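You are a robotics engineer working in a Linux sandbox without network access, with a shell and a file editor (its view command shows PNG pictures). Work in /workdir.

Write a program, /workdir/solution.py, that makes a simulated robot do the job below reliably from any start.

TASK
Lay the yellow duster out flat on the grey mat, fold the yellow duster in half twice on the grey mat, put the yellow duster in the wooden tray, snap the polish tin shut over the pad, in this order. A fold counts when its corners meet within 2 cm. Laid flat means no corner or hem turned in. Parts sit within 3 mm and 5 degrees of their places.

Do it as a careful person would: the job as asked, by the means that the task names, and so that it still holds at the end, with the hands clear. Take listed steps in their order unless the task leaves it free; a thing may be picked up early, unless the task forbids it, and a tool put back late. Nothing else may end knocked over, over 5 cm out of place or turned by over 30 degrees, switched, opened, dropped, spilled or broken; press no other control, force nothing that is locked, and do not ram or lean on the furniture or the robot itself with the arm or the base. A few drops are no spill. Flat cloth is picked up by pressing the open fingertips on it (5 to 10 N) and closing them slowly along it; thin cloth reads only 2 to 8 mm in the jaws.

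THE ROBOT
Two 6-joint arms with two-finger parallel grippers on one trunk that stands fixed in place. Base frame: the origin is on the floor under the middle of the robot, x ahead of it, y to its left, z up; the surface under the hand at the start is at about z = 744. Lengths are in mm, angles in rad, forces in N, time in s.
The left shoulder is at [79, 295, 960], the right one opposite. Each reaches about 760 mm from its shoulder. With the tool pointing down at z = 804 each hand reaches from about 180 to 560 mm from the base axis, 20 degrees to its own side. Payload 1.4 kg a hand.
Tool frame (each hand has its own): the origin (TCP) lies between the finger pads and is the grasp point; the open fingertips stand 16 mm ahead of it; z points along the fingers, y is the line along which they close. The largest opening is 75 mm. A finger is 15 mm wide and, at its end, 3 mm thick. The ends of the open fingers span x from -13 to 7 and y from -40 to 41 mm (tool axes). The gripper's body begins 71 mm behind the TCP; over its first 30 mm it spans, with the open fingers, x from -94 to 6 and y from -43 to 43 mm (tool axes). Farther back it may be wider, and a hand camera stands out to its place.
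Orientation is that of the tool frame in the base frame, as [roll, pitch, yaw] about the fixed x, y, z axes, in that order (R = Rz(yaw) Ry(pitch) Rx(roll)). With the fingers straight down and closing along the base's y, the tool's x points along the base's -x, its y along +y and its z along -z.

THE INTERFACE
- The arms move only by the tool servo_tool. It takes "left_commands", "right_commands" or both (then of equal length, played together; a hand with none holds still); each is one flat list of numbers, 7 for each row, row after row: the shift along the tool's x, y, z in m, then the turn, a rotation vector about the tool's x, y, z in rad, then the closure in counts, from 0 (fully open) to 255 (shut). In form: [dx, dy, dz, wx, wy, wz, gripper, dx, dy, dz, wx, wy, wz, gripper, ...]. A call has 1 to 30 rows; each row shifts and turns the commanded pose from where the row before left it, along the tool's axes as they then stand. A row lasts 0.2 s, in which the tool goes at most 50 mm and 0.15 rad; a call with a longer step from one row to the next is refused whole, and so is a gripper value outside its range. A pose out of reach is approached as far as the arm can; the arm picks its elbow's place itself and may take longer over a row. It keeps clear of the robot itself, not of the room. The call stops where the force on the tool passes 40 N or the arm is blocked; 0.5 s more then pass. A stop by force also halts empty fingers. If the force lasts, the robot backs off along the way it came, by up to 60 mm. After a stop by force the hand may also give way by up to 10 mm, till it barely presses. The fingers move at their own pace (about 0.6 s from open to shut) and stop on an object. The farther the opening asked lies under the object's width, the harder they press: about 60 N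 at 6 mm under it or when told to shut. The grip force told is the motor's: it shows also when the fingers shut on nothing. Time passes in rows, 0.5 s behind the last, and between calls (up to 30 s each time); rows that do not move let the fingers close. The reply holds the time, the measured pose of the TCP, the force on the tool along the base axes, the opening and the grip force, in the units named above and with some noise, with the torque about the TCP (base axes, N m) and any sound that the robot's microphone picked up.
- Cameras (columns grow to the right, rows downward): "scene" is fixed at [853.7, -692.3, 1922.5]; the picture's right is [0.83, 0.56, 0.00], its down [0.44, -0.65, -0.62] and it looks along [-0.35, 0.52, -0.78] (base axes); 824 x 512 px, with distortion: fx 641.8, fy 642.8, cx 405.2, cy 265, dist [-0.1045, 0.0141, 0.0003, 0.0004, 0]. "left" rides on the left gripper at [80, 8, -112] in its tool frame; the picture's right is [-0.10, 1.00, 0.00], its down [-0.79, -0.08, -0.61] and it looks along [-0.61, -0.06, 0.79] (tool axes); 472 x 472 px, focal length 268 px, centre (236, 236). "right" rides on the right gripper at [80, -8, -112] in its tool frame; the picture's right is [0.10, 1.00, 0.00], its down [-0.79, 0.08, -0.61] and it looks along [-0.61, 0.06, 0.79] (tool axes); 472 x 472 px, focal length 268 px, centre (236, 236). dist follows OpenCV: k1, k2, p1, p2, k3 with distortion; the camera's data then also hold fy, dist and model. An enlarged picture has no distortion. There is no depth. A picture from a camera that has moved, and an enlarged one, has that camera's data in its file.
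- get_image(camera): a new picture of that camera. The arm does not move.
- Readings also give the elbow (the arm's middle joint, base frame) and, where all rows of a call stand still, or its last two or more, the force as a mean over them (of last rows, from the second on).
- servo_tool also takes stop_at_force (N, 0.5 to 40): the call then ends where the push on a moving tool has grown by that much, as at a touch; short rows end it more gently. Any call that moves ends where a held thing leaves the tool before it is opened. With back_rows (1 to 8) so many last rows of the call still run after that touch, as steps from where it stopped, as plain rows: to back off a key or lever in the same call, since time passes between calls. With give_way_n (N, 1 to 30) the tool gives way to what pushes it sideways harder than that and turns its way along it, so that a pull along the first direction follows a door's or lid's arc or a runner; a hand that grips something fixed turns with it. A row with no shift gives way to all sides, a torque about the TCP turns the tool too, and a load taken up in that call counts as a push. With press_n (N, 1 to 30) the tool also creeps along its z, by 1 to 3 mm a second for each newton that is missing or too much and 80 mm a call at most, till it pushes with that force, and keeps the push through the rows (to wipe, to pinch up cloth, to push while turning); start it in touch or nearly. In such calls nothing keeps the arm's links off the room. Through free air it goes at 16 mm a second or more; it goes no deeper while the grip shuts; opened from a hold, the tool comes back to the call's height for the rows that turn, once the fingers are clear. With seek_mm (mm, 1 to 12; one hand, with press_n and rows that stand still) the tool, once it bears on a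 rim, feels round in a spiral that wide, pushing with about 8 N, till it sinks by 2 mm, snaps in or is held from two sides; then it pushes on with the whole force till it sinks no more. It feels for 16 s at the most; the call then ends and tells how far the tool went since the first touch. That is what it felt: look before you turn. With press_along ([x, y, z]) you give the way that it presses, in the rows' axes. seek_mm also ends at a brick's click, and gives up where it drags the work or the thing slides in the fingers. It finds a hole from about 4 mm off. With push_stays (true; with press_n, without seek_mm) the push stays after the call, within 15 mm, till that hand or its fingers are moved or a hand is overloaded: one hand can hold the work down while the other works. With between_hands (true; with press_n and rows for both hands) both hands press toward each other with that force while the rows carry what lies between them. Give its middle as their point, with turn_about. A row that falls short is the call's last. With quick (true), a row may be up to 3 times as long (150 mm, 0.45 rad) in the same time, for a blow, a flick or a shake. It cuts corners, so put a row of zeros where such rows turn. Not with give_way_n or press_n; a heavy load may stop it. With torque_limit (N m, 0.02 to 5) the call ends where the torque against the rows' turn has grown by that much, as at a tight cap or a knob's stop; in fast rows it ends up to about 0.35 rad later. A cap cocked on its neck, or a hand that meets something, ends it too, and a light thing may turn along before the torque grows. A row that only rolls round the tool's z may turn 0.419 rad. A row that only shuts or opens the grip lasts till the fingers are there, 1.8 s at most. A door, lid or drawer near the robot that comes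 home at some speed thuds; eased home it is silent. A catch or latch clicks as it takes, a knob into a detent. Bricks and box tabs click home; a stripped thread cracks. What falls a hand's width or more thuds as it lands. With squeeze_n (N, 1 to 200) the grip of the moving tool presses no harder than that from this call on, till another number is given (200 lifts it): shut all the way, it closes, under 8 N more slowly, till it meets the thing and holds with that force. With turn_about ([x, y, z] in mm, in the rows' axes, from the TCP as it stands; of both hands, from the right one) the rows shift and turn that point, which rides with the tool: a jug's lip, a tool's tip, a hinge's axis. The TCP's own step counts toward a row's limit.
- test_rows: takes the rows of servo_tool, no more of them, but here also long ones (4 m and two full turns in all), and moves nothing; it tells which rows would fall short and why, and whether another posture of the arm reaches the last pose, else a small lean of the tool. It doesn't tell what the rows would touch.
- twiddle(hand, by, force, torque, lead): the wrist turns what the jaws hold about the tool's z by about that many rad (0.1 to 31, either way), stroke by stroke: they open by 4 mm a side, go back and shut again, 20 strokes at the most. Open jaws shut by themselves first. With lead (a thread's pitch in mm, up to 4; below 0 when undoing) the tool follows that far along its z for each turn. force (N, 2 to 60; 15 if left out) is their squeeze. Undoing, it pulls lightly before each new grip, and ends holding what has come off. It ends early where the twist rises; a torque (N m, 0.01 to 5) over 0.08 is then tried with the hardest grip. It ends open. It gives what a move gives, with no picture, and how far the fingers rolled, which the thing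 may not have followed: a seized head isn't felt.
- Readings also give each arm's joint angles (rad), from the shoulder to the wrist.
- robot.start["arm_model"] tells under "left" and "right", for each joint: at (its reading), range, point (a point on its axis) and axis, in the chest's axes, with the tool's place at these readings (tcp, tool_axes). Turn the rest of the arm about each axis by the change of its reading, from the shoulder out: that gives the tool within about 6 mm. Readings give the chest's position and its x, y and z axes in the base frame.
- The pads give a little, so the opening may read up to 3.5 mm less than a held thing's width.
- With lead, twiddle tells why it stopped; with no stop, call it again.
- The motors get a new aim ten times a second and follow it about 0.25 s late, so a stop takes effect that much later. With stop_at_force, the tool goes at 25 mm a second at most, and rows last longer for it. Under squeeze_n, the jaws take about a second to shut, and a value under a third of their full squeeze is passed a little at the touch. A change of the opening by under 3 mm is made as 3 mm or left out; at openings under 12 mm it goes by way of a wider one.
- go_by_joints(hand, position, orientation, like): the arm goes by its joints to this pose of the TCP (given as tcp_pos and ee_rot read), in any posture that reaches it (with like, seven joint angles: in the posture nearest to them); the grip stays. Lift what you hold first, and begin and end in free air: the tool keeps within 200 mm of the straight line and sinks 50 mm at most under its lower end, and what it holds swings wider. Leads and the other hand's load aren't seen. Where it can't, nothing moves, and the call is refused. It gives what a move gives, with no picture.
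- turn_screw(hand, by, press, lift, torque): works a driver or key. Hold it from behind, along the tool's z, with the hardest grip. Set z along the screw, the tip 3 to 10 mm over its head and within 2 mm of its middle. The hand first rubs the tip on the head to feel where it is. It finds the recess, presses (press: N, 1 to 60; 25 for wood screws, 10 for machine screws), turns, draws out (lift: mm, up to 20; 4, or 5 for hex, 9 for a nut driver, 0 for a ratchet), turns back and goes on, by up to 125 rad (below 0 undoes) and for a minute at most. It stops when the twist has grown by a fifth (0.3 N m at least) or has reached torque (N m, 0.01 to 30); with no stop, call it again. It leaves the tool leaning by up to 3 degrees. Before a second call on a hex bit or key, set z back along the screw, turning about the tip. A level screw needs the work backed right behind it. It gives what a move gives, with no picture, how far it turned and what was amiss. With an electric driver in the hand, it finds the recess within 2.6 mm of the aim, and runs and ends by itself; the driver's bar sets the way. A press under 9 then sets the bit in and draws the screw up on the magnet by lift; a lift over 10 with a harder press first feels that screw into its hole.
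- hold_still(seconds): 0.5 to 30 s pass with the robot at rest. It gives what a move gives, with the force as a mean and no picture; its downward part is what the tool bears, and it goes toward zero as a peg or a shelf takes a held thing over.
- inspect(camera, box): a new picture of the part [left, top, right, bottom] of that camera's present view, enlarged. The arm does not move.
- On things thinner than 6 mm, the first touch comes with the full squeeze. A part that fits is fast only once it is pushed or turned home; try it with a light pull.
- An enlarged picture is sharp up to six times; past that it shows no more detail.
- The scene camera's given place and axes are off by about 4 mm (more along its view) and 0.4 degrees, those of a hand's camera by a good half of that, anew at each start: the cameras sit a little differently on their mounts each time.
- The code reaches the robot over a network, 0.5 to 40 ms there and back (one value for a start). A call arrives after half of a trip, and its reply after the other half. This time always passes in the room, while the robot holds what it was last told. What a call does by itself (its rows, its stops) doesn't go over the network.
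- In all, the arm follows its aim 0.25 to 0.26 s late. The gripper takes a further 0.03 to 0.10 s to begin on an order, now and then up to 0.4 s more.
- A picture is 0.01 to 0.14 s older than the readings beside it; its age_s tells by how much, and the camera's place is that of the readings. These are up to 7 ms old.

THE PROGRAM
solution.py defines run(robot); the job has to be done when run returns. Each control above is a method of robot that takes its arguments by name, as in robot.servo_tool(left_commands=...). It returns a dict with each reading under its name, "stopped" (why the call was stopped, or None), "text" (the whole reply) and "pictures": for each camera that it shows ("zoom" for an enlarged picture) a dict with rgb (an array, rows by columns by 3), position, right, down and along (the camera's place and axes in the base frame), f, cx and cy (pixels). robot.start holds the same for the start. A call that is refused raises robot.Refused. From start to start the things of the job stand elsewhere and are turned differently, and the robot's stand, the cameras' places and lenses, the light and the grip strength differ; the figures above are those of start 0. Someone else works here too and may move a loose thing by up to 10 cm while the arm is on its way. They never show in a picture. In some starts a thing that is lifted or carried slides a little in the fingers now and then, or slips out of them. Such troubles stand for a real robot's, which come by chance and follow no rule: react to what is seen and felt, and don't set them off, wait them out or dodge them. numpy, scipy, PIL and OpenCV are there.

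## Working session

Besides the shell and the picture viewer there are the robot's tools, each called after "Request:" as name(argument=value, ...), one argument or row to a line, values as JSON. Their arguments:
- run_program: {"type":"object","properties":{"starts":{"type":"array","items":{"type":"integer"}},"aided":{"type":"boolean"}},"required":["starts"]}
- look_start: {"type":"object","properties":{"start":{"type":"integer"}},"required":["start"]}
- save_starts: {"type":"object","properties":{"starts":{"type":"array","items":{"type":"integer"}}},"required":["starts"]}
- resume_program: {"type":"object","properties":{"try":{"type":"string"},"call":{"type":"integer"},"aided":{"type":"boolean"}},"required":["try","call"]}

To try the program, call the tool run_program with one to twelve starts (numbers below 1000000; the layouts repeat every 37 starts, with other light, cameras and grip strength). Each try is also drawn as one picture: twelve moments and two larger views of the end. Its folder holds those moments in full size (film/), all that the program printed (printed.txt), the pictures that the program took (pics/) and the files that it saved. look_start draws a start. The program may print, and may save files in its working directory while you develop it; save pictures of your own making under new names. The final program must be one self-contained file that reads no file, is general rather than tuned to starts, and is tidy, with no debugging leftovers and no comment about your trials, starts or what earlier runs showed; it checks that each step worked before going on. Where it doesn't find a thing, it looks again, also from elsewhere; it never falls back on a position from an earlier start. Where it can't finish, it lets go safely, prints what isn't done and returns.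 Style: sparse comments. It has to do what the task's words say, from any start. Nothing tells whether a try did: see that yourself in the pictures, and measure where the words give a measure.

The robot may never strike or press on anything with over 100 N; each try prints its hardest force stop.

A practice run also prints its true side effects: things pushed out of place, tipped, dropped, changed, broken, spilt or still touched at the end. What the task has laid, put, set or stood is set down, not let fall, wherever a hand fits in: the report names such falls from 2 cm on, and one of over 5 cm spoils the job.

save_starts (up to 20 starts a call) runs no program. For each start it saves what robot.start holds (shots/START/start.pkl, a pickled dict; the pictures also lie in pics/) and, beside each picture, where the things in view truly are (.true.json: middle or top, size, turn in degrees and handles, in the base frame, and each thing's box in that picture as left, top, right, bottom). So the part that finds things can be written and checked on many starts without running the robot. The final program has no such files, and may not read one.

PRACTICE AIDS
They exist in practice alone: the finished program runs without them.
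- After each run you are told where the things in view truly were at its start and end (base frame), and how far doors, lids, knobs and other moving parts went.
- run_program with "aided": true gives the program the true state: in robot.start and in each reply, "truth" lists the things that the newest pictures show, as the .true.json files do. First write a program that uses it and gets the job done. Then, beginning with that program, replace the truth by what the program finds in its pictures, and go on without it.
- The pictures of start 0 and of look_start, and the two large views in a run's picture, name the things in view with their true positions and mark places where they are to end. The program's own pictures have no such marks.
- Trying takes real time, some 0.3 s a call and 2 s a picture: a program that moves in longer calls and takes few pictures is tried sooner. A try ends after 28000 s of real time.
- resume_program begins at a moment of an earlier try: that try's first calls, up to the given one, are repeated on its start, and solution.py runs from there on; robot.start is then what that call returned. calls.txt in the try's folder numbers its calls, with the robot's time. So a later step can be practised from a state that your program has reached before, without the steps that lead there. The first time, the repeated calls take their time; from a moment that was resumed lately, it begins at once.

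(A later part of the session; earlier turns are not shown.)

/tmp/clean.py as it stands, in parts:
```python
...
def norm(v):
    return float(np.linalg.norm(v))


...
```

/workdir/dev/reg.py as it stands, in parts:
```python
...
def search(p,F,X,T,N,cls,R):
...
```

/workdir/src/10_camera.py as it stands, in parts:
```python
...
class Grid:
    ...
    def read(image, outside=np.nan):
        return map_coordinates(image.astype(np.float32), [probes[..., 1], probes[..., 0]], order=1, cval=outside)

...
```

```bash
cd /workdir; cp -r src src_079; for d in runs/079_start*; do echo "== $d"; grep -E "^(LAY out|FLAT|STRIP|TRIM|PACK|STOWED|SETBACK|GAVE|UNFOLD|RETRIEVE|DUSTER|TIN|  #.*passed)" $d/log.txt | cut -c1-230 | awk '{ if ($1=="LAY") printf "LAY "; else print }'; done
```

```text
== runs/079_start111
LAY FLAT lengths [355.5 354.4 348.  354.4] dent 5.09 area 1.04 yaw 0.09 TRUE [[674, 63, 745], [318, 60, 749], [317, -298, 745], [671, -293, 745]] pairs [356. 356. 354. 354.] all 508 top 751.0
STRIP lengths [356.6 174.6 357.8 177. ] dent 5.2 flat was [355.5 354.4 348.  354.4] TRUE [[513, -29, 750], [513, -32, 745], [511, -391, 745], [509, -385, 747]] pairs [6. 6. 7. 7.] all 362 top 752.0
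TRIM right 0 [-1, 1, 2] [-1, -10, 8] [-168, 159, 14] offset [ 0. -1.] corner [ 525.7 -147.1] TRUE [[516, -151, 753], [349, 18, 759], [517, -141, 745], [516, -140, 747]] pairs [ 13. 230.   2.   2.] all 238 top 773.0
PACK lengths [171.4 178.5 192.8 180.5] dent 19.79 size [178.6 175.8] TRUE [[516, -151, 753], [349, 18, 759], [517, -141, 745], [516, -140, 747]] pairs [ 13. 230.   2.   2.] all 238 top 773.0
SETBACK the second fold is not neat
UNFOLD [163.8 177.6 188.5 173.6] 14.65
LAY LAY LAY == runs/079_start112
LAY FLAT lengths [357.6 353.8 344.5 351.7] dent 5.78 area 1.03 yaw 1.39 TRUE [[716, 11, 745], [719, -335, 745], [365, -348, 745], [362, 9, 745]] pairs [346. 346. 354. 354.] all 502 top 751.0
STRIP lengths [356.7 171.7 359.  176.1] dent 7.04 flat was [357.6 353.8 344.5 351.7] TRUE [[555, -18, 751], [558, -368, 747], [559, -378, 745], [558, -20, 751]] pairs [ 4. 10. 10.  4.] all 360 top 752.0
SETBACK the fingers do not catch both layers
GAVE UP the arm was stopped on its way
DUSTER DONE TRUE [[497, 34, 742], [551, -301, 745], [549, -321, 745], [473, 3, 749]] pairs [40. 20. 20. 40.] all 359 top 764.0
TIN TRUE off [0.0, 0.0] z 781.0 tilt 0 tin [434.0, 134.0, 763.0] 0
== runs/079_start113
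LAY FLAT lengths [352.3 349.2 348.6 353.7] dent 10.05 area 1.03 yaw 1.16 TRUE [[675, 117, 748], [321, 111, 746], [325, -245, 745], [676, -233, 754]] pairs [350. 354. 351. 350.] all 504 top 755.0
STRIP lengths [356.7 172.6 356.7 173.7] dent 5.81 flat was [352.3 349.2 348.6 353.7] TRUE [[510, -17, 752], [509, -19, 745], [503, -375, 745], [503, -366, 762]] pairs [ 7.  7. 19. 19.] all 358 top 762.0
TRIM right 0 [1, 2, 2] [13, -7, 0] [10, 6, 10] offset [ 2.8 15.5] corner [ 522.2 -141.1] TRUE [[530, -145, 745], [527, -132, 755], [517, -138, 745], [518, -136, 747]] pairs [15. 13.  3.  3.] all 17 top 763.0
PACK lengths [175.3 188.1 187.1 180.4] dent 12.05 size [178.4 173.2] TRUE [[530, -145, 745], [527, -132, 755], [517, -138, 745], [518, -136, 747]] pairs [15. 13.  3.  3.] all 17 top 763.0
PACK lengths [175.2 188.1 187.1 180.5] dent 12.11 size [178.4 173.2] TRUE [[530, -145, 745], [527, -132, 755], [517, -138, 745], [518, -136, 747]] pairs [15. 13.  3.  3.] all 17 top 763.0
STOWED lengths [183.4 195.2 181.9 180.4] dent 15.92 reach [-108.9 -107.9] [100.4 105.9] yaw 12.3 size [178.4 173.2] TRUE [[660, 201, 748], [652, 213, 759], [646, 206, 747], [646, 207, 749]] pairs [15. 13.  2.  2.] all 18 top 766.0
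TRIM left 0 [0, 1, 2] [14, -5, 1] [6, 7, 12] offset [ 3.  17.5] corner [657.7 199.9] TRUE [[660, 201, 748], [652, 213, 759], [646, 206, 747], [646, 207, 749]] pairs [15. 13.  2.  2.] all 18 top 766.0
DUSTER DONE TRUE [[660, 201, 748], [652, 213, 759], [646, 206, 747], [646, 207, 749]] pairs [15. 13.  2.  2.] all 18 top 766.0
SETBACK the lid is not in the fingers
TIN TRUE off [0.0, 0.0] z 781.0 tilt 0 tin [359.0, 315.0, 763.0] 0
== runs/079_start114
LAY LAY FLAT lengths [348.8 336.4 352.3 346.1] dent 8.39 area 1.0 yaw -1.68 TRUE [[279, 60, 745], [280, -292, 749], [620, -300, 745], [624, 38, 757]] pairs [346. 340. 338. 338.] all 496 top 757.0
STRIP lengths [356.7 160.5 364.4 192.3] dent 18.71 flat was [348.8 336.4 352.3 346.1] TRUE [[455, -23, 748], [476, -374, 745], [474, -390, 745], [479, -49, 757]] pairs [37. 16. 16. 37.] all 368 top 759.0
SETBACK the first fold is not neat
UNFOLD [356.3 162.5 364.7 189.3] 18.43
LAY FLAT lengths [355.9 350.2 350.1 351.6] dent 9.24 area 1.04 yaw 1.19 TRUE [[283, 59, 746], [294, -298, 749], [646, -289, 745], [632, 54, 756]] pairs [349. 352. 343. 343.] all 503 top 756.0
STRIP lengths [353.5 165.1 365.  177. ] dent 18.53 flat was [355.9 350.2 350.1 351.6] TRUE [[459, -17, 745], [477, -376, 745], [475, -386, 745], [480, -42, 757]] pairs [35. 10. 10. 35.] all 369 top 761.0
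SETBACK the first fold is not neat
UNFOLD [353.5 166.6 365.2 174.6] 17.61
LAY LAY LAY LAY FLAT lengths [354.9 355.9 352.9 356.8] dent 7.04 area 1.05 yaw 2.14 TRUE [[628, 74, 757], [648, -281, 745], [293, -297, 745], [279, 61, 745]] pairs [349. 355. 355. 349.] all 503 top 759.0
== runs/079_start116
LAY FLAT lengths [354.1 352.1 348.2 353.3] dent 3.85 area 1.03 yaw -0.11 TRUE [[284, 111, 745], [639, 105, 746], [638, -249, 745], [282, -247, 745]] pairs [355. 354. 354. 356.] all 505 top 749.0
STRIP lengths [355.3 170.3 355.1 173.2] dent 13.46 flat was [354.1 352.1 348.2 353.3] TRUE [[478, -16, 746], [478, -19, 748], [470, -374, 747], [469, -374, 745]] pairs [4. 4. 2. 2.] all 358 top 756.0
TRIM right 0 [1, 0, 2] [4, -5, 9] [0, -2, 9] offset [1.5 3. ] corner [ 508.9 -134.1] TRUE [[496, -127, 754], [500, -130, 754], [497, -125, 747], [496, -125, 745]] pairs [5. 5. 2. 2.] all 11 top 759.0
PACK lengths [177.9 181.5 185.8 181. ] dent 6.28 size [177.6 171.8] TRUE [[496, -127, 754], [500, -130, 754], [497, -125, 747], [496, -125, 745]] pairs [5. 5. 2. 2.] all 11 top 759.0
PACK lengths [178.  182.  185.8 180.9] dent 5.97 size [177.6 171.8] TRUE [[496, -127, 754], [500, -130, 754], [497, -125, 747], [496, -125, 745]] pairs [5. 5. 2. 2.] all 11 top 759.0
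STOWED lengths [182.9 187.4 186.9 185.6] dent 6.33 reach [-102.9  -94.8] [100.5 104.2] yaw 5.8 size [177.6 171.8] TRUE [[602, 196, 757], [604, 195, 756], [600, 199, 749], [600, 200, 747]] pairs [2. 2. 2. 2.] all 11 top 761.0
TRIM left 0 [0, -1, 2] [4, -5, 9] [2, -4, 10] offset [2.5 1.5] corner [611.8 186.6] TRUE [[602, 196, 757], [604, 195, 756], [600, 199, 749], [600, 200, 747]] pairs [2. 2. 2. 2.] all 11 top 761.0
DUSTER DONE TRUE [[602, 196, 757], [604, 195, 756], [600, 199, 749], [600, 200, 747]] pairs [2. 2. 2. 2.] all 11 top 761.0
TIN TRUE off [0.0, 0.0] z 781.0 tilt 0 tin [334.0, 262.0, 763.0] 0
== runs/079_start120
LAY FLAT lengths [355.7 350.4 343.6 353.2] dent 6.86 area 1.03 yaw -0.29 TRUE [[284, -195, 747], [289, 162, 751], [644, 152, 745], [631, -183, 762]] pairs [348. 355. 336. 336.] all 500 top 762.0
STRIP lengths [357.8 174.  354.9 174.1] dent 4.39 flat was [355.7 350.4 343.6 353.2] TRUE [[469, -322, 745], [488, 36, 745], [486, 35, 748], [464, -308, 763]] pairs [23.  4.  4. 23.] all 359 top 763.0
SETBACK the arm was stopped on its way
UNFOLD [173.  178.2 173.2 171.1] 16.56
LAY == runs/079_start121
LAY FLAT lengths [353.2 351.3 346.3 348.8] dent 7.76 area 1.03 yaw -1.45 TRUE [[294, 18, 745], [648, 9, 749], [638, -346, 745], [283, -339, 745]] pairs [354. 354. 355. 355.] all 504 top 751.0
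STRIP lengths [349.7 171.1 358.7 170.4] dent 8.19 flat was [353.2 351.3 346.3 348.8] TRUE [[488, -38, 745], [489, -32, 751], [482, -389, 745], [458, -395, 745]] pairs [ 9.  9. 25. 25.] all 364 top 759.0
TRIM right 0 [28, 9, 0] [37, -14, 9] [41, 25, 3] offset [16.  34.9] corner [ 509.2 -180. ] TRUE [[516, -144, 748], [512, -183, 754], [503, -160, 745], [475, -169, 745]] pairs [21. 26. 21. 29.] all 48 top 765.0
SETBACK the corners do not meet
UNFOLD [176.8 195.5 200.6 189.2] 21.41
LAY FLAT lengths [355.1 351.6 349.  356.8] dent 4.89 area 1.04 yaw -0.64 TRUE [[642, 8, 751], [291, 12, 753], [284, -344, 746], [641, -342, 750]] pairs [350. 351. 356. 350.] all 502 top 755.0
STRIP lengths [355.9 173.1 355.4 176.3] dent 4.25 flat was [355.1 351.6 349.  356.8] TRUE [[492, -35, 758], [492, -32, 745], [484, -389, 745], [484, -386, 752]] pairs [13. 13.  8.  8.] all 357 top 758.0
== runs/079_start127
LAY FLAT lengths [353.2 347.7 347.7 351.1] dent 5.21 area 1.02 yaw -0.06 TRUE [[368, 113, 746], [369, -244, 745], [720, -249, 745], [725, 105, 747]] pairs [357. 351. 351. 354.] all 505 top 750.0
STRIP lengths [352.1 171.4 355.7 176.7] dent 6.63 flat was [353.2 347.7 347.7 351.1] TRUE [[561, -7, 746], [559, -365, 745], [558, -367, 746], [560, -11, 749]] pairs [5. 2. 2. 5.] all 360 top 754.0
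TRIM right 0 [0, 2, 1] [-7, -8, 2] [-6, -4, 4] offset [7. 3.] corner [ 589.1 -132.8] TRUE [[578, -123, 749], [584, -119, 745], [584, -117, 746], [577, -127, 747]] pairs [5. 2. 2. 5.] all 12 top 760.0
PACK lengths [176.5 178.8 180.2 180. ] dent 6.0 size [176.9 174.1] TRUE [[578, -123, 749], [584, -119, 745], [584, -117, 746], [577, -127, 747]] pairs [5. 2. 2. 5.] all 12 top 760.0
PACK lengths [176.5 179.  180.  180.1] dent 6.51 size [176.9 174.1] TRUE [[578, -123, 749], [584, -119, 745], [584, -117, 746], [577, -127, 747]] pairs [5. 2. 2. 5.] all 12 top 760.0
STOWED lengths [182.2 185.4 174.  180.9] dent 13.08 reach [ -97.8 -101.6] [109.2  98.9] yaw 7.48 size [176.9 174.1] TRUE [[710, 207, 752], [718, 207, 747], [718, 205, 749], [710, 195, 749]] pairs [ 9.  3.  3. 12.] all 15 top 771.0
TRIM left 0 [0, -2, 2] [-8, -12, 2] [-8, 0, 5] offset [ 8.  11.5] corner [724.9 194.1] TRUE [[710, 207, 752], [718, 207, 747], [718, 205, 749], [710, 195, 749]] pairs [ 9.  3.  3. 12.] all 15 top 771.0
DUSTER DONE TRUE [[710, 207, 752], [718, 207, 747], [718, 205, 749], [710, 195, 749]] pairs [ 9.  3.  3. 12.] all 15 top 771.0
SETBACK the pad is not in the fingers
TIN TRUE off [0.0, 0.0] z 781.0 tilt 0 tin [411.0, 403.0, 763.0] 0
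== runs/079_start130
LAY FLAT lengths [354.3 352.2 347.7 351.5] dent 4.5 area 1.03 yaw -1.5 TRUE [[367, 166, 745], [361, -192, 750], [717, -199, 746], [723, 157, 745]] pairs [356. 356. 356. 356.] all 506 top 751.0
STRIP lengths [350.5 177.  356.6 173.9] dent 6.62 flat was [354.3 352.2 347.7 351.5] TRUE [[555, 34, 746], [545, -324, 745], [546, -326, 749], [555, 33, 748]] pairs [2. 5. 5. 2.] all 360 top 751.0
TRIM right 0 [-2, -38, 0] [2, -66, 0] [-201, 114, 0] offset [-1. 18.] corner [ 583.6 -129.4] TRUE [[370, -22, 745], [571, -136, 745], [569, -174, 745], [573, -202, 745]] pairs [231.  38.  28.  28.] all 271 top 790.0
SETBACK the corners do not meet
UNFOLD [168.1 177.9 269.2 198. ] 57.91
LAY LAY LAY == runs/079_start135
LAY LAY FLAT lengths [352.2 342.4 352.2 349.9] dent 7.47 area 1.01 yaw -1.89 TRUE [[630, -307, 745], [637, 47, 757], [282, 61, 745], [287, -295, 745]] pairs [343. 354. 355. 343.] all 506 top 757.0
STRIP lengths [354.4 172.9 355.2 177. ] dent 4.79 flat was [352.2 342.4 352.2 349.9] TRUE [[479, -390, 751], [484, -33, 757], [484, -29, 750], [477, -386, 749]] pairs [5. 8. 8. 5.] all 361 top 757.0
TRIM right 0 [3, -2, 1] [1, -25, 0] [1, -21, 2] offset [0.  3.5] corner [ 512.6 -161.8] TRUE [[500, -139, 746], [498, -162, 745], [498, -158, 747], [497, -137, 745]] pairs [4. 4. 4. 4.] all 25 top 761.0
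PACK lengths [179.1 176.1 187.1 180.3] dent 6.16 size [177.4 175. ] TRUE [[500, -139, 746], [498, -162, 745], [498, -158, 747], [497, -137, 745]] pairs [4. 4. 4. 4.] all 25 top 761.0
PACK lengths [179.5 176.3 186.9 179.9] dent 6.02 size [177.4 175. ] TRUE [[500, -139, 746], [498, -162, 745], [498, -158, 747], [497, -137, 745]] pairs [4. 4. 4. 4.] all 25 top 761.0
STOWED lengths [180.1 182.  188.9 181.6] dent 7.45 reach [-101.1 -101.9] [93.8 94.9] yaw 5.11 size [177.4 175. ] TRUE [[600, 154, 748], [597, 129, 747], [596, 131, 749], [598, 156, 747]] pairs [3. 3. 3. 3.] all 27 top 764.0
TRIM left 0 [2, -2, 1] [-1, -27, 0] [-2, -25, 2] offset [1. 2.] corner [609.3 126.4] TRUE [[600, 154, 748], [597, 129, 747], [596, 131, 749], [598, 156, 747]] pairs [3. 3. 3. 3.] all 27 top 764.0
DUSTER DONE TRUE [[600, 154, 748], [597, 129, 747], [596, 131, 749], [598, 156, 747]] pairs [3. 3. 3. 3.] all 27 top 764.0
TIN TRUE off [0.0, 0.0] z 781.0 tilt 0 tin [290.0, 238.0, 763.0] 0
== runs/079_start138
SETBACK something slipped out of the fingers
LAY SETBACK something slipped out of the fingers
LAY   #345 servo_tool t=409.4 w=999 7 {'press_n': 8} l[365, 21, 763] F[-1, 1, 1] g17.2 stops so far: 1, the hardest at 40 N stopped in row 4 (left hand): the force on the tool passed its limit at 40 N (the readings are from after the 
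LAY LAY LAY FLAT lengths [356.2 349.6 352.2 355.9] dent 9.74 area 1.04 yaw 1.35 TRUE [[311, 10, 745], [321, -346, 752], [676, -339, 746], [668, 14, 745]] pairs [356. 355. 353. 353.] all 505 top 752.0
STRIP lengths [357.  175.4 355.7 174.9] dent 4.64 flat was [356.2 349.6 352.2 355.9] TRUE [[509, -23, 748], [512, -381, 745], [512, -381, 754], [509, -28, 749]] pairs [5. 9. 9. 5.] all 358 top 754.0
== runs/079_start146
SETBACK the way is out of the left arm's reach
LAY LAY FLAT lengths [354.3 348.6 349.1 351.9] dent 10.31 area 1.03 yaw 0.34 TRUE [[366, -350, 745], [719, -348, 745], [721, 7, 748], [381, -6, 745]] pairs [344. 353. 340. 340.] all 503 top 751.0
STRIP lengths [354.  171.1 355.8 174.7] dent 7.62 flat was [354.3 348.6 349.1 351.9] TRUE [[557, -380, 745], [556, -377, 747], [553, -21, 755], [543, -36, 748]] pairs [ 4.  4. 19. 19.] all 359 top 755.0
TRIM right 0 [4, 6, 1] [0, -2, 1] [-4, -11, 2] offset [ 3.5 -1. ] corner [ 566.6 -173.9] TRUE [[563, -164, 745], [567, -158, 746], [563, -166, 746], [559, -175, 747]] pairs [ 2.  7.  2. 10.] all 19 top 763.0
PACK lengths [176.5 173.3 177.8 183.6] dent 11.24 size [177.5 172.9] TRUE [[563, -164, 745], [567, -158, 746], [563, -166, 746], [559, -175, 747]] pairs [ 2.  7.  2. 10.] all 19 top 763.0
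PACK lengths [176.9 173.  177.6 183.6] dent 11.12 size [177.5 172.9] TRUE [[563, -164, 745], [567, -158, 746], [563, -166, 746], [559, -175, 747]] pairs [ 2.  7.  2. 10.] all 19 top 763.0
```

```bash
cd /workdir; python3 dev/sm.py 079 2>&1 | cut -c1-260 | head -60
```

```text
== 111 FF p t167> p t210 OUT FLAT[1,5,1,1] strip[6, 7]/d5 peel0.00 
     r0 [-1,1,2] [-1,-10,8] [-168,159,14] offset [ 0. -1.] 238 PACK:238/d19 !the second fold is not neat UNFOLD p t118 FT p t136 p t260 OUT p t256 p t244 OUT p t251 p t236 OUT !!<run_path>.Watchdog
== 112 FF p t88 FT p t196 p t265> OUT FLAT[1,1,1,1] strip[4, 10]/d7 peel0.24 peel0.45 peel0.18 !the fingers do not catch both layers !UP the arm was stopped on its way TIN
== 113 FF p t40 FT p t181 p t241 OUT FLAT[4,2,1,10] strip[7, 19]/d5 peel0.00 
     r0 [1,2,2] [13,-7,0] [10,6,10] offset [ 2.8 15.5] 17 PACK:17/d12 PACK:17/d12 clamp9.6:19 STOWED:18/d15 
     l0 [0,1,2] [14,-5,1] [6,7,12] offset [ 3. 17.5] 18 !the lid is not in the fingers TIN
== 114 FF p t146 p t247 OUT p t252 OUT FLAT[1,5,1,13] strip[16, 37]/d18 !the first fold is not neat UNFOLD t244 OUT FLAT[2,5,1,12] strip[10, 35]/d18 !the first fold is not neat UNFOLD t248 OUT OUT p t248 OUT OUT FLAT[13,1,1,1] !!<run_path>.Watchdog
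== 116 FF p t261 OUT FLAT[1,2,1,1] strip[2, 4]/d13 peel0.00 
     r0 [1,0,2] [4,-5,9] [0,-2,9] offset [1.5 3. ] 11 PACK:11/d6 PACK:11/d5 clamp4.1:11 STOWED:11/d6 
     l0 [0,-1,2] [4,-5,9] [2,-4,10] offset [2.5 1.5] 11 TIN
== 120 FF p t170 p t266 p FT p t191 OUT FLAT[3,7,1,18] strip[4, 23]/d4 peel0.00 !the arm was stopped on its way UNFOLD p t95> p t235 p t243 p t258 p t243> OUT p !!<run_path>.Watchdog
== 121 FF p t161 OUT FLAT[1,5,1,1] strip[9, 25]/d8 peel0.00 
     r0 [28,9,0] [37,-14,9] [41,25,3] offset [16. 34.9] 48 !the corners do not meet UNFOLD p t178 FT p t164> FT p t241 p t165 p FT p t242 p t268> OUT FLAT[7,9,2,6] strip[8, 13]/d4 !!<run_path>.Watchdog
== 127 FF p t245 OUT FLAT[2,1,1,3] strip[2, 5]/d6 peel0.00 
     r0 [0,2,1] [-7,-8,2] [-6,-4,4] offset [7. 3.] 12 PACK:12/d6 PACK:12/d6 clamp9.6:12 STOWED:15/d13 
     l0 [0,-2,2] [-8,-12,2] [-8,0,5] offset [ 8. 11.5] 15 !the pad is not in the fingers TIN
== 130 FF p t90> p t221 OUT FLAT[1,6,2,1] strip[2, 5]/d6 peel0.02 
     r0 [-2,-38,0] [2,-66,0] [-201,114,0] offset [-1. 18.] 271 !the corners do not meet UNFOLD p t124> FT p t192 FT p t205 OUT p t249 OUT OUT !!<run_path>.Watchdog
== 135 FF p t173 FT p t38 p t184 p t212 OUT p t237> OUT FLAT[1,13,1,1] strip[5, 8]/d4 peel0.00 
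     r0 [3,-2,1] [1,-25,0] [1,-21,2] offset [0. 3.5] 25 PACK:25/d6 PACK:25/d6 clamp9.5:24 STOWED:27/d7 
     l0 [2,-2,1] [-1,-27,0] [-2,-25,2] offset [1. 2.] 27 TIN
== 138 FF p t180 p t252 p t255 p FT p t175 FT p !something slipped out of the fingers p t260 OUT !something slipped out of the fingers OUT p t133 OUT OUT p t261 OUT FLAT[1,8,2,1] strip[5, 9]/d4 peel0.00 !!<run_path>.Watchdog
== 146 FF p t124> p t192 p t254 p t250 p FT !the way is out of the left arm's reach p t217 p t261 p FT p t231 p t241> OUT p t243 OUT FLAT[1,1,4,1] strip[4, 19]/d7 peel0.00 
     r0 [4,6,1] [0,-2,1] [-4,-11,2] offset [ 3.5 -1. ] 19 PACK:19/d11 PACK:19/d11 clamp10.0:22 !!<run_path>.Watchdog
```

```bash
cd /workdir; for s in 111 130 135; do echo "== $s"; awk '/^STRIP/{f=1} f{print} /^TRIM/{if(f) exit}' runs/079_start$s/log.txt | grep -E "^(NIP|PEEK|ENDS|PIN|IRON|CLEAR)|stopped|left the" | cut -c1-250; done
```

```text
== 111
  #169 servo_tool t=200.8 w=542 4 {'press_n': 12} l[341, -57, 767] F[0, 0, 5] g11.6 stopped in row 4 (left hand): the held thing left the tool; the commanded pose is now the measured one
NIP left => 2.3 at [342.2 -41.4] err [0.5 1.6 0.1] att [  -1.7    2.3 -143.9]
NIP right => 2.3 at [499.2 -35.3] err [-0.7  0.1  0.7] att [ 1.2 -8.5  8.1]
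PEEK 29 right nip [505.2 -57.3 745.1] 2.3 [-0.4  6.9 13.3] TRUE [[508, -49, 748], [512, -41, 745], [510, -382, 745], [510, -372, 747]] pairs [ 9.  9. 10. 10.] all 341 top 762.0
PEEK 30 right raised peel 0.00 TRUE [[501, -131, 787], [508, -126, 780], [510, -382, 745], [510, -372, 747]] pairs [11. 11. 10. 10.] all 258 top 804.0
CLEAR 35.94
CLEAR 88.59
ENDS guessed [ 343.3 -149.2  517.9 -151.2] seen [ 344.9 -152.1  521.8 -145.5] 2.29 TRUE [[500, 37, 914], [339, 41, 762], [517, -142, 745], [515, -134, 747]] pairs [221. 221.   8.   8.] all 256 top 922.0
ENDS shift [7.  0.2] TRUE [[508, -40, 806], [359, 42, 745], [517, -142, 745], [515, -134, 747]] pairs [111. 181.   8.   8.] all 243 top 820.0
PEEK 33 right laid [ 505.1 -117.9  757.8] 2.0 [ 0.6 -0.5 -0.9] TRUE [[508, -114, 760], [347, 14, 760], [517, -142, 745], [515, -135, 747]] pairs [ 26. 206.   8.   8.] all 231 top 775.0
PIN 4.78 144.18
CLEAR 39.85
IRON [  1.6 -67.8   3.9] [1.1 2.6 3. ] [ 2.5  3.9 22.8] [-0.1 -0.3 -0. ]
== 130
NIP left => 2.3 at [379.7  29.7] err [-0.1  0.8  0.9] att [  -1.7    2.3 -144.6]
NIP right => 9.4 at [531.9  30.1] err [ 1.1 -0.5  0.2] att [  3.3 -25.6   7.3]
PEEK 29 right nip [542.7  11.4 744.7] 9.4 [-4.2  3.  10.2] TRUE [[554, 20, 745], [546, -316, 745], [547, -317, 749], [552, 17, 770]] pairs [25.  4.  4. 25.] all 337 top 770.0
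PEEK 30 right raised peel 0.02 TRUE [[545, -65, 781], [546, -316, 745], [547, -317, 749], [544, -66, 804]] pairs [23.  4.  4. 23.] all 257 top 804.0
CLEAR -15.5
CLEAR 80.82
ENDS guessed [ 369.5 -143.9  546.4 -150.7] seen [ 393.4 -158.4  567.3 -131.6] 9.17 TRUE [[367, 69, 783], [570, -132, 745], [570, -134, 748], [548, 30, 935]] pairs [240.   4.   4. 240.] all 289 top 935.0
ENDS shift [6.8 1. ] TRUE [[365, 39, 751], [570, -132, 745], [570, -134, 748], [562, -46, 823]] pairs [226.   4.   4. 116.] all 268 top 823.0
PEEK 33 right laid [ 547.8 -105.5  757.4] 9.6 [ 0.8  0.2 -1. ] TRUE [[363, -3, 747], [570, -132, 745], [570, -135, 748], [565, -118, 774]] pairs [234.   4.   4.  31.] all 246 top 781.0
PIN 1.84 146.27
CLEAR 43.75
IRON [  9.6 -67.7   3.3] [1.3 2.  3.6] [ 0.8  3.9 21.7] [ 0.1 -0.3 -0.1]
== 135
NIP left => 2.5 at [321.7 -39.3] err [-0.4  1.8  0.2] att [  -1.7    2.3 -143.4]
NIP right => 3.0 at [466.3 -35. ] err [-1.3  0.3 -2.3] att [ 0.4 -2.8  8.5]
PEEK 49 right nip [468.7 -52.8 741.6] 3.0 [-1.8  2.  12.4] TRUE [[480, -376, 751], [473, -43, 771], [466, -44, 767], [478, -375, 749]] pairs [3. 8. 8. 3.] all 334 top 771.0
PEEK 50 right raised peel 0.00 TRUE [[480, -376, 751], [472, -117, 813], [466, -118, 809], [477, -375, 749]] pairs [4. 7. 7. 4.] all 266 top 813.0
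CLEAR 33.26
CLEAR 79.36
ENDS guessed [ 317.3 -146.8  490.2 -147.3] seen [ 335.2 -157.4  508.1 -135.2] 6.88 TRUE [[499, -137, 752], [468, 21, 930], [462, 22, 927], [496, -136, 750]] pairs [4. 7. 7. 4.] all 240 top 930.0
ENDS shift [2.5 0.3] TRUE [[499, -137, 752], [489, -50, 825], [483, -48, 823], [496, -136, 750]] pairs [4. 7. 7. 4.] all 115 top 827.0
PEEK 53 right laid [ 483.7 -109.9  757.2] 3.0 [ 0.4  0.2 -0.2] TRUE [[499, -137, 752], [489, -126, 776], [482, -124, 774], [496, -136, 750]] pairs [4. 8. 8. 4.] all 31 top 779.0
PIN -19.26 138.1
CLEAR 16.13
IRON [  8.1 -69.9   1.7] [0.3 2.3 1.9] [ 1.7  4.4 21.4] [ 0.1 -0.4 -0. ]
```

```bash
cd /workdir; echo 112; grep -n -B14 -A8 "GAVE UP" runs/079_start112/log.txt | cut -c1-330 | head -40; echo 120; grep -B10 -A3 "SETBACK the arm" runs/079_start120/log.txt | cut -c1-330; tail -22 src/00_geometry.py
```

```text
112
385-   gather 5.9 lead 4.67 lag -0.86 slope 8.78 outer -1.03
386-  #291 servo_tool t=333.6 w=931 1  r[528, -26, 767] F[-3, 5, 14] g5.9
387-NIP right => 5.9 at [526.2 -26.9] err [-1.  -0.1 -1. ] att [  2.1 -14.2   8.4]
388-PEEK 41 right nip [530.3 -44.8 742.4] 5.9 [-2.7  5.1 13.6] TRUE [[547, -31, 745], [561, -351, 745], [557, -370, 745], [519, -35, 744]] pairs [28. 19. 19. 28.] all 339 top 763.0
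389-  #293 servo_tool t=335.1 w=936 5  l[388, -94, 804] F[0, 0, 0] g2.1 r[525, -104, 810] F[0, 0, 0] g2.4
390-PEEK 42 right raised peel 0.18 TRUE [[543, -114, 786], [561, -351, 745], [557, -370, 745], [519, -59, 750]] pairs [70. 19. 19. 70.] all 313 top 805.0
391-  #295 servo_tool t=336.6 w=942 5  l[391, -22, 761] F[1, -1, 0] g2.1 r[528, -23, 779] F[0, -1, 0] g2.4
392-  #296 servo_tool t=337.8 w=946 3  r[528, -11, 776] F[2, 2, 0] g30.1
393-  #297 servo_tool t=338.7 w=950 2  r[500, 1, 848] F[-1, -2, 0] g30.1
394-SETBACK the fingers do not catch both layers
395-  #298 servo_tool t=339.4 w=952 1  r[500, 1, 849] F[-1, 0, 0] g30.1
396-  #299 servo_tool t=340.1 w=955 12  r[499, 1, 866] F[0, 0, 0] g30.1 right hand out of reach, approached as far as the arm can: row 1 (row 1: the arm would meet the other arm; short by 21.0 mm and 0.017 rad)
397-  #300 servo_tool t=341.3 w=960 12  r[499, 0, 868] F[0, 1, 0] g74.5 right hand out of reach, approached as far as the arm can: row 1 (row 1: the arm would meet the other arm; short by 30.0 mm and 0.017 rad)
398-  #301 servo_tool t=342.1 w=962 12  r[499, 0, 869] F[-1, -2, 0] g74.5 right hand out of reach, approached as far as the arm can: row 1 (row 1: the arm would meet the other arm; short by 27.0 mm and 0.017 rad)
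399:GAVE UP the arm was stopped on its way
400-  #302 servo_tool t=347.3 w=972 23  l[332, 324, 1056] F[-1, 0, -1] g74.5 r[328, -330, 1064] F[0, 0, 0] g74.5
401-DUSTER DONE TRUE [[497, 34, 742], [551, -301, 745], [549, -321, 745], [473, 3, 749]] pairs [40. 20. 20. 40.] all 359 top 764.0
402-  #303 servo_tool t=348.2 w=973 2  r[327, -328, 1062] F[1, -1, 2] g74.5
403-  #304 servo_tool t=349.7 w=974 5  l[372, 187, 1019] F[-2, 0, -1] g74.5
404-  locate pad [354.5  65.2] 0.88
405-  locate tin [428.  134.7] 0.8
406-orientation -0.1 -0.0 0
407-  #307 servo_tool t=350.8 w=976 1  l[371, 188, 1019] F[0, 0, 0] g57.7
120
  #263 servo_tool t=340.8 w=895 1  l[300, -162, 779] F[-1, 2, 7] g2.7 r[461, -161, 772] F[1, 0, -2] g2.1
PEEK 40 right laid [ 467.6 -139.8  757.9] 2.1 [ 1.3  0.2 -1.6] TRUE [[481, -179, 745], [337, -12, 767], [472, -141, 759], [477, -172, 748]] pairs [  9. 187.  33.   9.] all 222 top 798.0
  #265 servo_tool t=342.6 w=902 6  l[303, -186, 785] F[0, 3, 5] g22.2
  #266 servo_tool t=343.3 w=905 2  l[284, -172, 801] F[0, -2, -1] g22.2 left hand out of reach, approached as far as the arm can: row 1 (row 1: the arm would meet the robot's body; short by 7.0 mm and 0.0 rad)
  #267 servo_tool t=344.6 w=910 30  l[283, -172, 800] F[0, 0, -1] g18.2 left hand out of reach, approached as far as the arm can: row 1 (row 1: the arm would meet the robot's body; short by 3.0 mm and 0.14 rad)
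  #268 servo_tool t=345.3 w=912 4  l[283, -172, 800] F[0, -2, -1] g2.7 left hand out of reach, approached as far as the arm can: row 1 (row 1: the arm would meet the robot's body; short by 10.0 mm and 0.14 rad)
  #269 servo_tool t=346.0 w=914 30  l[283, -172, 800] F[0, 0, -1] g2.7 left hand out of reach, approached as far as the arm can: row 1 (row 1: the arm would meet the robot's body; short by 10.0 mm and 0.122 rad)
  #270 servo_tool t=346.8 w=915 1  l[283, -172, 800] F[0, 0, -1] g2.7
  #271 servo_tool t=347.5 w=917 30  l[283, -172, 800] F[1, 0, 0] g2.7 left hand out of reach, approached as far as the arm can: row 1 (row 1: the arm would meet the robot's body; short by 10.0 mm and 0.122 rad)
  #272 servo_tool t=348.2 w=919 1  l[283, -172, 800] F[0, -1, -1] g2.7
SETBACK the arm was stopped on its way
  #273 servo_tool t=349.1 w=921 1  l[283, -172, 800] F[0, -1, -1] g29.8
  #274 servo_tool t=350.3 w=925 30  l[280, -168, 846] F[1, -2, 0] g29.8 left hand out of reach, approached as far as the arm can: row 3 (row 3: the arm would meet the robot's body; short by 3.0 mm and 0.087 rad)
  #275 servo_tool t=351.8 w=928 5  l[325, -188, 958] F[0, 0, -1] g72.6
    points, axes, _ = posture(hand, tip, R)
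    for point, axis, offset in reversed(list(zip(points, axes, offsets))):
        step = turn(axis * offset)
        tip, R = point + step @ (tip - point), step @ R
    return tip, R


class Frame:
    """A place and a turn on the table."""

    def __init__(self, origin, yaw):
        self.origin, self.yaw = np.array(origin[:2], float), float(yaw)
        self.x = toward(yaw)
        self.y = across(self.x)

    def world(self, local):
        return self.origin + np.asarray(local, float) @ np.array([self.x, self.y])

    def local(self, world):
        return (np.asarray(world, float)[..., :2] - self.origin) @ np.array([self.x, self.y]).T
```

```bash
cd /workdir; cat > dev/sf.py <<'E'
import glob,re,sys,numpy as np
np.set_printoptions(suppress=True,linewidth=200)
def T(l):
    m=re.search(r'TRUE (\[\[.*?\]\])',l); return np.array(eval(m.group(1)),float) if m else None
def arr(s): return np.array(s.split(),float)
for d in sorted(glob.glob('runs/0[5-9]*_start*')):
    if int(d[5:8])<int(sys.argv[1]): continue
    try: L=open(d+'/log.txt').read().split('\n')
    except: continue
    s=''
    for l in L:
        if l.startswith('STRIP'):
            if s: print(s)
            s=''; S=T(l)
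        if l.startswith('PEEK') and 'right nip' in l:
            tip=arr(re.search(r'nip \[(.*?)\]',l).group(1)); gap=l.split(']')[1].split()[0]; C=T(l); held=np.argsort(np.linalg.norm(C-tip,axis=1))[:2]; rest=[i for i in range(4) if i not in held]
            if s: print(s)
            s=f"{d[5:]:13} g{gap} "+str((C[held]-tip).round().astype(int).tolist()).replace(' ','')
        if l.startswith('  #') and ' r[' in l: rt=np.array(eval(re.search(r' r(\[.*?\])',l).group(1)),float); g=l.split(' g')[-1].split()[0]
        if l.startswith('PEEK') and 'peel' in l: s+=' peel '+l.split('peel ')[1].split()[0]+f' g{g} '+str((T(l)[held]-rt+[0,0,16]).round().astype(int).tolist()).replace(' ','')
        if l.startswith('ENDS guessed'):
            C=T(l); s+=f' up g{g} '+str(np.linalg.norm(C[held]-rt,axis=1).round().astype(int).tolist()).replace(' ',''); end=arr(re.search(r'seen \[(.*?)\]',l).group(1))[2:]
        if l.startswith('ENDS shift'): end=end+arr(re.search(r'shift \[(.*?)\]',l).group(1))
        if l.startswith('PIN'): s+=' pin '+l.split()[1][:5]
        if l.startswith('TRIM right') and s and 'corner [' in l:
            C=T(l); c=arr(re.search(r'corner \[(.*?)\]',l).group(1)); b=C[rest].mean(0)
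            s+=' => '+str((C[held]-b)[:,:2].round().astype(int).tolist()).replace(' ','')+' seen '+str((c-end).round().astype(int).tolist())+' off '+re.search(r'offset (\[.*?\])',l).group(1)+' '+l.split('all ')[1].split()[0]
            print(s); s=''
    if s: print(s)
E
python3 dev/sf.py 52; grep -B6 "SETBACK the lid" runs/079_start113/log.txt | cut -c1-200;  grep -B6 "SETBACK the pad" runs/079_start127/log.txt | cut -c1-200
```

```text
052_start12   g5.0 [[6,16,2],[4,8,28]] peel 0.36 g1.8 [[-4,69,-51],[17,1,22]]
052_start12   g6.1 [[8,8,6],[10,32,6]] peel 0.09 g2.9 [[18,-4,-9],[21,8,-15]]
052_start12   g6.8 [[14,7,6],[10,17,26]] peel 0.43 g2.2 [[14,60,-49],[24,2,18]]
052_start13   g5.1 [[16,17,3],[9,21,19]] peel 0.40 g2.1 [[-12,68,-41],[15,-2,13]]
052_start13   g6.2 [[6,21,3],[10,27,20]] peel 0.40 g2.2 [[-11,62,-42],[16,-2,15]]
052_start13   g6.2 [[3,19,1],[7,26,20]] peel 0.37 g2.2 [[-11,61,-42],[11,-2,20]]
052_start14   g2.3 [[-6,0,5],[6,6,28]] peel 0.00 g2.3 [[5,10,-1],[20,7,19]] up g2.3 [24,20] pin -9.48
052_start15   g3.4 [[4,10,13],[-6,11,25]] peel 0.00 g3.4 [[15,1,8],[5,2,19]] up g3.1 [15,7] pin -5.03
052_start17   g6.2 [[4,6,7],[-15,4,4]] peel 0.00 g2.3 [[11,-7,2],[-5,-10,-3]] up g2.1 [10,13] pin -20.3
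052_start20   g4.4 [[11,7,6],[14,12,1]] peel 0.02 g2.8 [[16,0,2],[16,6,3]] up g2.8 [19,29] pin -6.22
052_start21   g6.4 [[0,1,8],[-4,3,20]] peel 0.01 g2.3 [[13,-1,5],[9,1,19]] up g2.3 [21,9] pin -0.39
052_start24   g4.8 [[4,6,16],[8,6,32]] peel 0.00 g2.3 [[9,4,10],[13,7,26]] up g2.3 [10,20] pin -12.2
052_start25   g1.8 [[15,10,9],[9,20,7]] peel 0.68 g1.8 [[21,-3,0],[-16,70,-11]]
052_start25   g3.4 [[-7,13,16],[9,14,19]] peel 0.05 g2.6 [[2,-5,9],[17,-4,10]] up g2.6 [11,19] pin -4.51
052_start26   g5.1 [[14,10,5],[8,10,15]] peel 0.00 g4.9 [[22,-4,-2],[16,-2,6]] up g4.9 [235,15] pin -5.21
052_start6    g3.6 [[8,9,6],[9,11,9]] peel 0.00 g3.4 [[18,-2,0],[18,0,3]] up g2.9 [21,20] pin -14.2
052_start7    g3.2 [[9,0,18],[7,0,24]] peel 0.16 g2.8 [[11,1,17],[9,1,23]]
052_start7    g2.3 [[15,7,0],[3,2,28]] peel 0.38 g1.6 [[-3,68,-42],[5,3,25]]
052_start7    g3.2 [[10,-3,0],[6,-11,-1]] peel 0.10 g3.0 [[11,-2,-1],[11,39,-41]]
  #346 servo_tool t=438.2 w=1179 5 {'press_n': 8} l[382, 430, 754] F[0, 0, 12] g74.9
touch lid [375.3 422.2 736.4] [ 0.3  0.4 11.7] [375.4 422.7]
  #347 servo_tool t=439.0 w=1180 1  l[382, 432, 755] F[2, -1, 10] g74.9
  #348 servo_tool t=439.7 w=1180 1  l[382, 431, 755] F[1, 0, 6] g74.9
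  #349 servo_tool t=440.4 w=1181 1  l[382, 431, 756] F[1, 1, 5] g74.9
  #350 servo_tool t=441.8 w=1182 2 {'squeeze_n': 200} l[382, 430, 756] F[-1, -1, 0] g0.0
SETBACK the lid is not in the fingers
  #248 servo_tool t=308.9 w=808 5 {'press_n': 8} l[406, 199, 754] F[0, 1, 11] g58.0
touch pad [409.7 195.2 740. ] [ 0.2  1.  10.6] [410.  194.8]
  #249 servo_tool t=309.7 w=808 1  l[407, 198, 757] F[-1, 0, 0] g58.0
  #250 servo_tool t=310.4 w=809 1  l[406, 199, 761] F[2, -1, -2] g58.0
  #251 servo_tool t=311.1 w=810 1  l[406, 198, 762] F[1, -1, -1] g58.0
  #252 servo_tool t=315.2 w=812 2 {'squeeze_n': 10} l[406, 198, 764] F[0, 0, 0] g0.0
SETBACK the pad is not in the fingersTraceback (most recent call last):
  File "/workdir/dev/sf.py", line 27, in <module>
    s+=' => '+str((C[held]-b)[:,:2].round().astype(int).tolist()).replace(' ','')+' seen '+str((c-end).round().astype(int).tolist())+' off '+re.search(r'offset (\[.*?\])',l).group(1)+' '+l.split('all ')[1].split()[0]
                                                                                                                                             ^^^^^^^^^^^^^^^^^^^^^^^^^^^^^^^^^^^^^^
AttributeError: 'NoneType' object has no attribute 'group'
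```

```bash
cd /workdir; sed -i "s/+' off '+re.search(r'offset (\\\\\[.\*?\\\\\])',l).group(1)+/+' off '+(re.findall(r'offset (\\\\[.*?\\\\])',l)+[''])[0]+/" dev/sf.py; python3 dev/sf.py 53; python3 dev/sf.py 50 | grep -E "^05[01]" | cut -c1-170
```

```text
075_start30   g4.9 [[18,15,4],[17,14,18]] peel 0.00 g2.2 [[13,11,-16],[21,-2,11]] up g1.9 [39,20] pin -12.9 => [[10,10],[10,-5]] seen [11, -4] off  20
075_start32   g6.5 [[2,10,7],[21,14,22]] peel 0.00 g2.5 [[0,-11,-4],[21,-8,9]] up g2.5 [22,23] pin -11.0 => [[-20,6],[-4,3]] seen [11, -4] off  29
075_start36   g2.6 [[6,6,9],[1,6,22]] peel 0.00 g2.4 [[19,0,2],[13,1,15]] up g2.4 [24,13] pin -9.28 => [[4,4],[0,-14]] seen [-2, -10] off  20
075_start41   g2.8 [[-2,1,12],[4,4,14]] peel 0.00 g2.8 [[5,-5,10],[11,-2,12]] up g2.8 [7,10] pin -7.32 => [[-14,6],[-6,-8]] seen [1, -2] off  17
075_start43   g2.9 [[10,13,18],[12,14,18]] peel 0.00 g2.9 [[19,0,12],[21,1,12]] up g2.5 [17,19] pin -5.16 => [[4,4],[4,-2]] seen [0, -2] off  8
075_start47   g3.8 [[10,2,14],[9,4,15]] peel 0.00 g2.7 [[16,4,12],[15,5,12]] up g2.7 [19,16] pin -2.21 => [[1,4],[1,-2]] seen [0, -2] off  7
075_start53   g2.6 [[4,6,12],[-7,4,14]] peel 0.00 g2.6 [[13,-5,3],[2,-6,5]] up g2.2 [11,4] pin -3.18 => [[-15,2],[-21,8]] seen [0, -6] off  24
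075_start56   g8.6 [[7,10,2],[4,12,28]] peel 0.11 g8.6 [[23,4,-1],[22,9,26]] up g2.3 [221,20] pin 6.29 => [[-178,154],[8,-4]] seen [0, -5] off  245
075_start66   g8.6 [[6,15,8],[15,19,8]] peel 0.00 g2.1 [[14,-3,1],[27,-2,-3]] up g2.1 [21,39] pin -1.99 => [[-2,4],[7,18]] seen [3, -2] off  22
078_start78   g7.1 [[17,8,3],[12,6,30]] peel 0.00 g7.1 [[20,-2,4],[17,-1,26]] up g3.2 [18,17] pin -7.47 => [[-4,-12],[-2,-11]] seen [0, -7] off [ 7.4 -1.2] 16
078_start83   g2.3 [[6,2,4],[-3,3,19]] peel 0.00 g2.3 [[11,-1,-2],[3,1,14]] up g2.2 [21,4]
078_start90   g6.1 [[6,5,7],[14,5,8]] peel 0.70 g1.9 [[11,-6,-7],[9,60,-10]]
078_start90   g2.2 [[0,6,6],[7,9,3]] peel 0.00 g2.2 [[8,-6,-6],[14,-5,-9]] up g2.2 [13,24] pin -2.93 => [[4,-4],[-4,12]] seen [2, -1] off [16.5 14.8] 30
079_start111  g2.3 [[3,8,3],[7,16,0]] peel 0.00 g2.3 [[16,0,0],[23,5,-7]] up g2.0 [22,220] pin 4.78 => [[0,-10],[-168,158]] seen [-3, -2] off [ 0. -1.] 238
079_start112  g2.1 [[12,8,2],[16,21,6]] peel 0.24 g2.1 [[16,-12,-9],[0,48,-41]]
079_start112  g4.2 [[-10,15,2],[16,11,11]] peel 0.45 g2.8 [[-8,64,-45],[17,-9,0]]
079_start112  g5.9 [[-11,10,2],[17,14,3]] peel 0.18 g2.4 [[-6,45,-44],[18,-10,-8]]
079_start113  g2.6 [[18,15,4],[19,11,15]] peel 0.00 g2.2 [[13,3,-6],[19,-5,10]] up g2.6 [33,22] pin -10.2 => [[10,5],[12,-8]] seen [-4, 0] off [ 2.8 15.5] 17
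079_start116  g4.3 [[11,9,5],[13,11,9]] peel 0.00 g4.3 [[20,3,-1],[22,5,3]] up g4.0 [27,24] pin -6.89 => [[0,-2],[4,-5]] seen [1, -3] off [1.5 3. ] 11
079_start120  g2.2 [[4,-4,4],[6,-3,2]] peel 0.00 g2.2 [[13,0,-2],[14,0,-5]] up g2.1 [224,26]
079_start121  g2.3 [[19,3,1],[23,6,-1]] peel 0.00 g2.3 [[18,4,1],[18,12,-1]] up g2.3 [28,38] pin 0.96 => [[23,-18],[27,20]] seen [11, -12] off [16.  34.9] 48
079_start127  g4.2 [[-3,12,9],[-4,15,28]] peel 0.00 g2.3 [[11,-6,2],[12,-1,21]] up g2.3 [8,15] pin -15.8 => [[-6,-5],[-7,-9]] seen [-3, -10] off [7. 3.] 12
079_start130  g9.4 [[11,9,0],[9,6,25]] peel 0.02 g9.2 [[19,9,1],[18,8,24]] up g9.7 [225,20] pin 1.84 => [[-200,133],[3,-47]] seen [10, 1] off [-1. 18.] 271
079_start135  g3.0 [[-3,9,25],[4,10,29]] peel 0.00 g3.0 [[7,4,18],[13,5,22]] up g3.0 [12,17] pin -19.2 => [[0,-20],[0,-24]] seen [2, -27] off [0.  3.5] 25
079_start138  g2.8 [[0,7,14],[-6,7,27]] peel 0.00 g2.8 [[7,2,11],[0,3,24]] up g2.8 [7,9] pin -10.8
079_start146  g2.0 [[3,7,6],[-3,8,28]] peel 0.00 g2.0 [[5,-4,6],[0,-1,28]] up g2.0 [10,13] pin -21.4 => [[-6,-14],[-2,-5]] seen [5, -11] off [ 3.5 -1. ] 19
050_start0    g2.8 [[8,4,9],[-1,4,17]] peel 0.00 g2.8 [[17,1,4],[7,2,12]] up g2.6 [20,7] pin -4.48
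050_start10   g2.2 [[16,6,1],[17,9,13]] peel 0.00 g2.2 [[16,4,-3],[17,7,9]] up g2.2 [30,23] pin 0.2
050_start19   g1.8 [[8,16,2],[1,11,16]] peel 0.00 g1.6 [[36,27,-37],[14,6,17]] up g1.6 [245,15] pin -4.85
050_start2    g1.8 [[10,17,5],[10,12,21]] peel 0.02 g1.8 [[32,34,-44],[15,-4,11]] up g1.8 [249,19] pin -8.7
050_start22   g1.8 [[6,9,11],[6,17,2]] peel 0.68 g1.8 [[16,2,5],[25,65,-42]]
050_start22   g1.8 [[7,26,2],[-6,11,26]] peel 0.00 g1.8 [[37,56,-43],[3,4,21]] up g1.8 [256,5] pin -6.12
050_start29   g1.8 [[18,8,3],[13,1,20]] peel 0.00 g1.8 [[30,42,-45],[10,2,14]] up g1.6 [247,11] pin 4.56
050_start4    g4.7 [[1,2,8],[-5,1,24]] peel 0.00 g3.1 [[14,0,6],[11,1,21]] up g3.0 [20,11] pin 1.72
050_start5    g5.9 [[10,-3,10],[4,-1,23]] peel 0.00 g1.7 [[24,28,-32],[2,5,16]] up g1.7 [243,7] pin -14.0
050_start9    g3.8 [[-6,4,10],[-9,4,14]] peel 0.00 g2.8 [[1,1,8],[-3,1,12]] up g2.8 [7,6] pin -4.81
051_start0    g2.6 [[3,6,6],[4,9,14]] peel 0.00 g2.6 [[14,-2,1],[16,0,8]] up g2.5 [24,17] pin -16.2
051_start1    g3.6 [[20,11,0],[20,12,14]] peel 0.10 g3.6 [[18,-11,-8],[18,-8,5]]
051_start1    g3.6 [[22,11,3],[26,14,22]] peel 0.00 g3.2 [[18,-10,-7],[22,-6,12]] up g3.2 [23,22] pin -9.19
051_start16   g7.8 [[6,8,3],[-1,9,16]] peel 0.02 g3.0 [[12,-7,-6],[4,-5,5]] up g2.6 [15,2] pin -9.58
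051_start19   g7.8 [[4,12,0],[6,12,9]] peel 0.18 g5.7 [[16,0,1],[19,3,9]]
051_start19   g6.5 [[5,23,2],[5,28,11]] peel 0.19 g4.2 [[25,3,1],[25,11,8]]
051_start19   g7.3 [[2,14,3],[6,14,0]] peel 0.44 g4.2 [[13,3,4],[20,3,2]]
051_start19   g6.0 [[3,13,0],[7,12,-2]] peel 0.34 g4.4 [[18,3,2],[21,2,0]]
051_start19   g3.9 [[21,35,2],[27,36,1]] peel 0.13 g3.9 [[41,17,-1],[47,18,-4]]
051_start2    g2.0 [[9,21,7],[3,14,30]] peel 0.08 g2.0 [[12,4,-2],[9,-4,22]]
051_start2    g2.8 [[9,13,19],[5,16,35]] peel 0.02 g2.8 [[13,-5,11],[10,-1,27]] up g2.8 [17,15] pin -12.0
051_start29   g2.5 [[11,-1,16],[13,2,32]] peel 0.09 g2.4 [[9,-1,10],[11,2,26]]
051_start29   g2.9 [[18,-1,13],[10,1,32]] peel 0.05 g2.7 [[17,-1,6],[8,2,26]] up g2.5 [19,9] pin -12.6
051_start4    g4.2 [[6,1,1],[3,1,6]] peel 0.00 g4.2 [[23,-2,-2],[20,-2,3]] up g3.8 [30,23] pin -14.3
051_start5    g7.6 [[16,1,7],[15,0,12]] peel 0.00 g4.3 [[20,5,-1],[19,5,4]] up g4.0 [26,22] pin -14.2
051_start9    g3.8 [[6,5,2],[-15,4,22]] peel 0.17 g3.5 [[12,-1,-2],[-8,0,19]]
051_start9    g11.9 [[4,10,9],[15,4,4]] peel 0.07 g6.3 [[6,5,-2],[18,-1,-8]]
051_start9    g7.3 [[14,9,10],[-3,10,16]] peel 0.04 g5.9 [[20,3,5],[3,5,12]] up g5.6 [24,6] pin -22.9
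```

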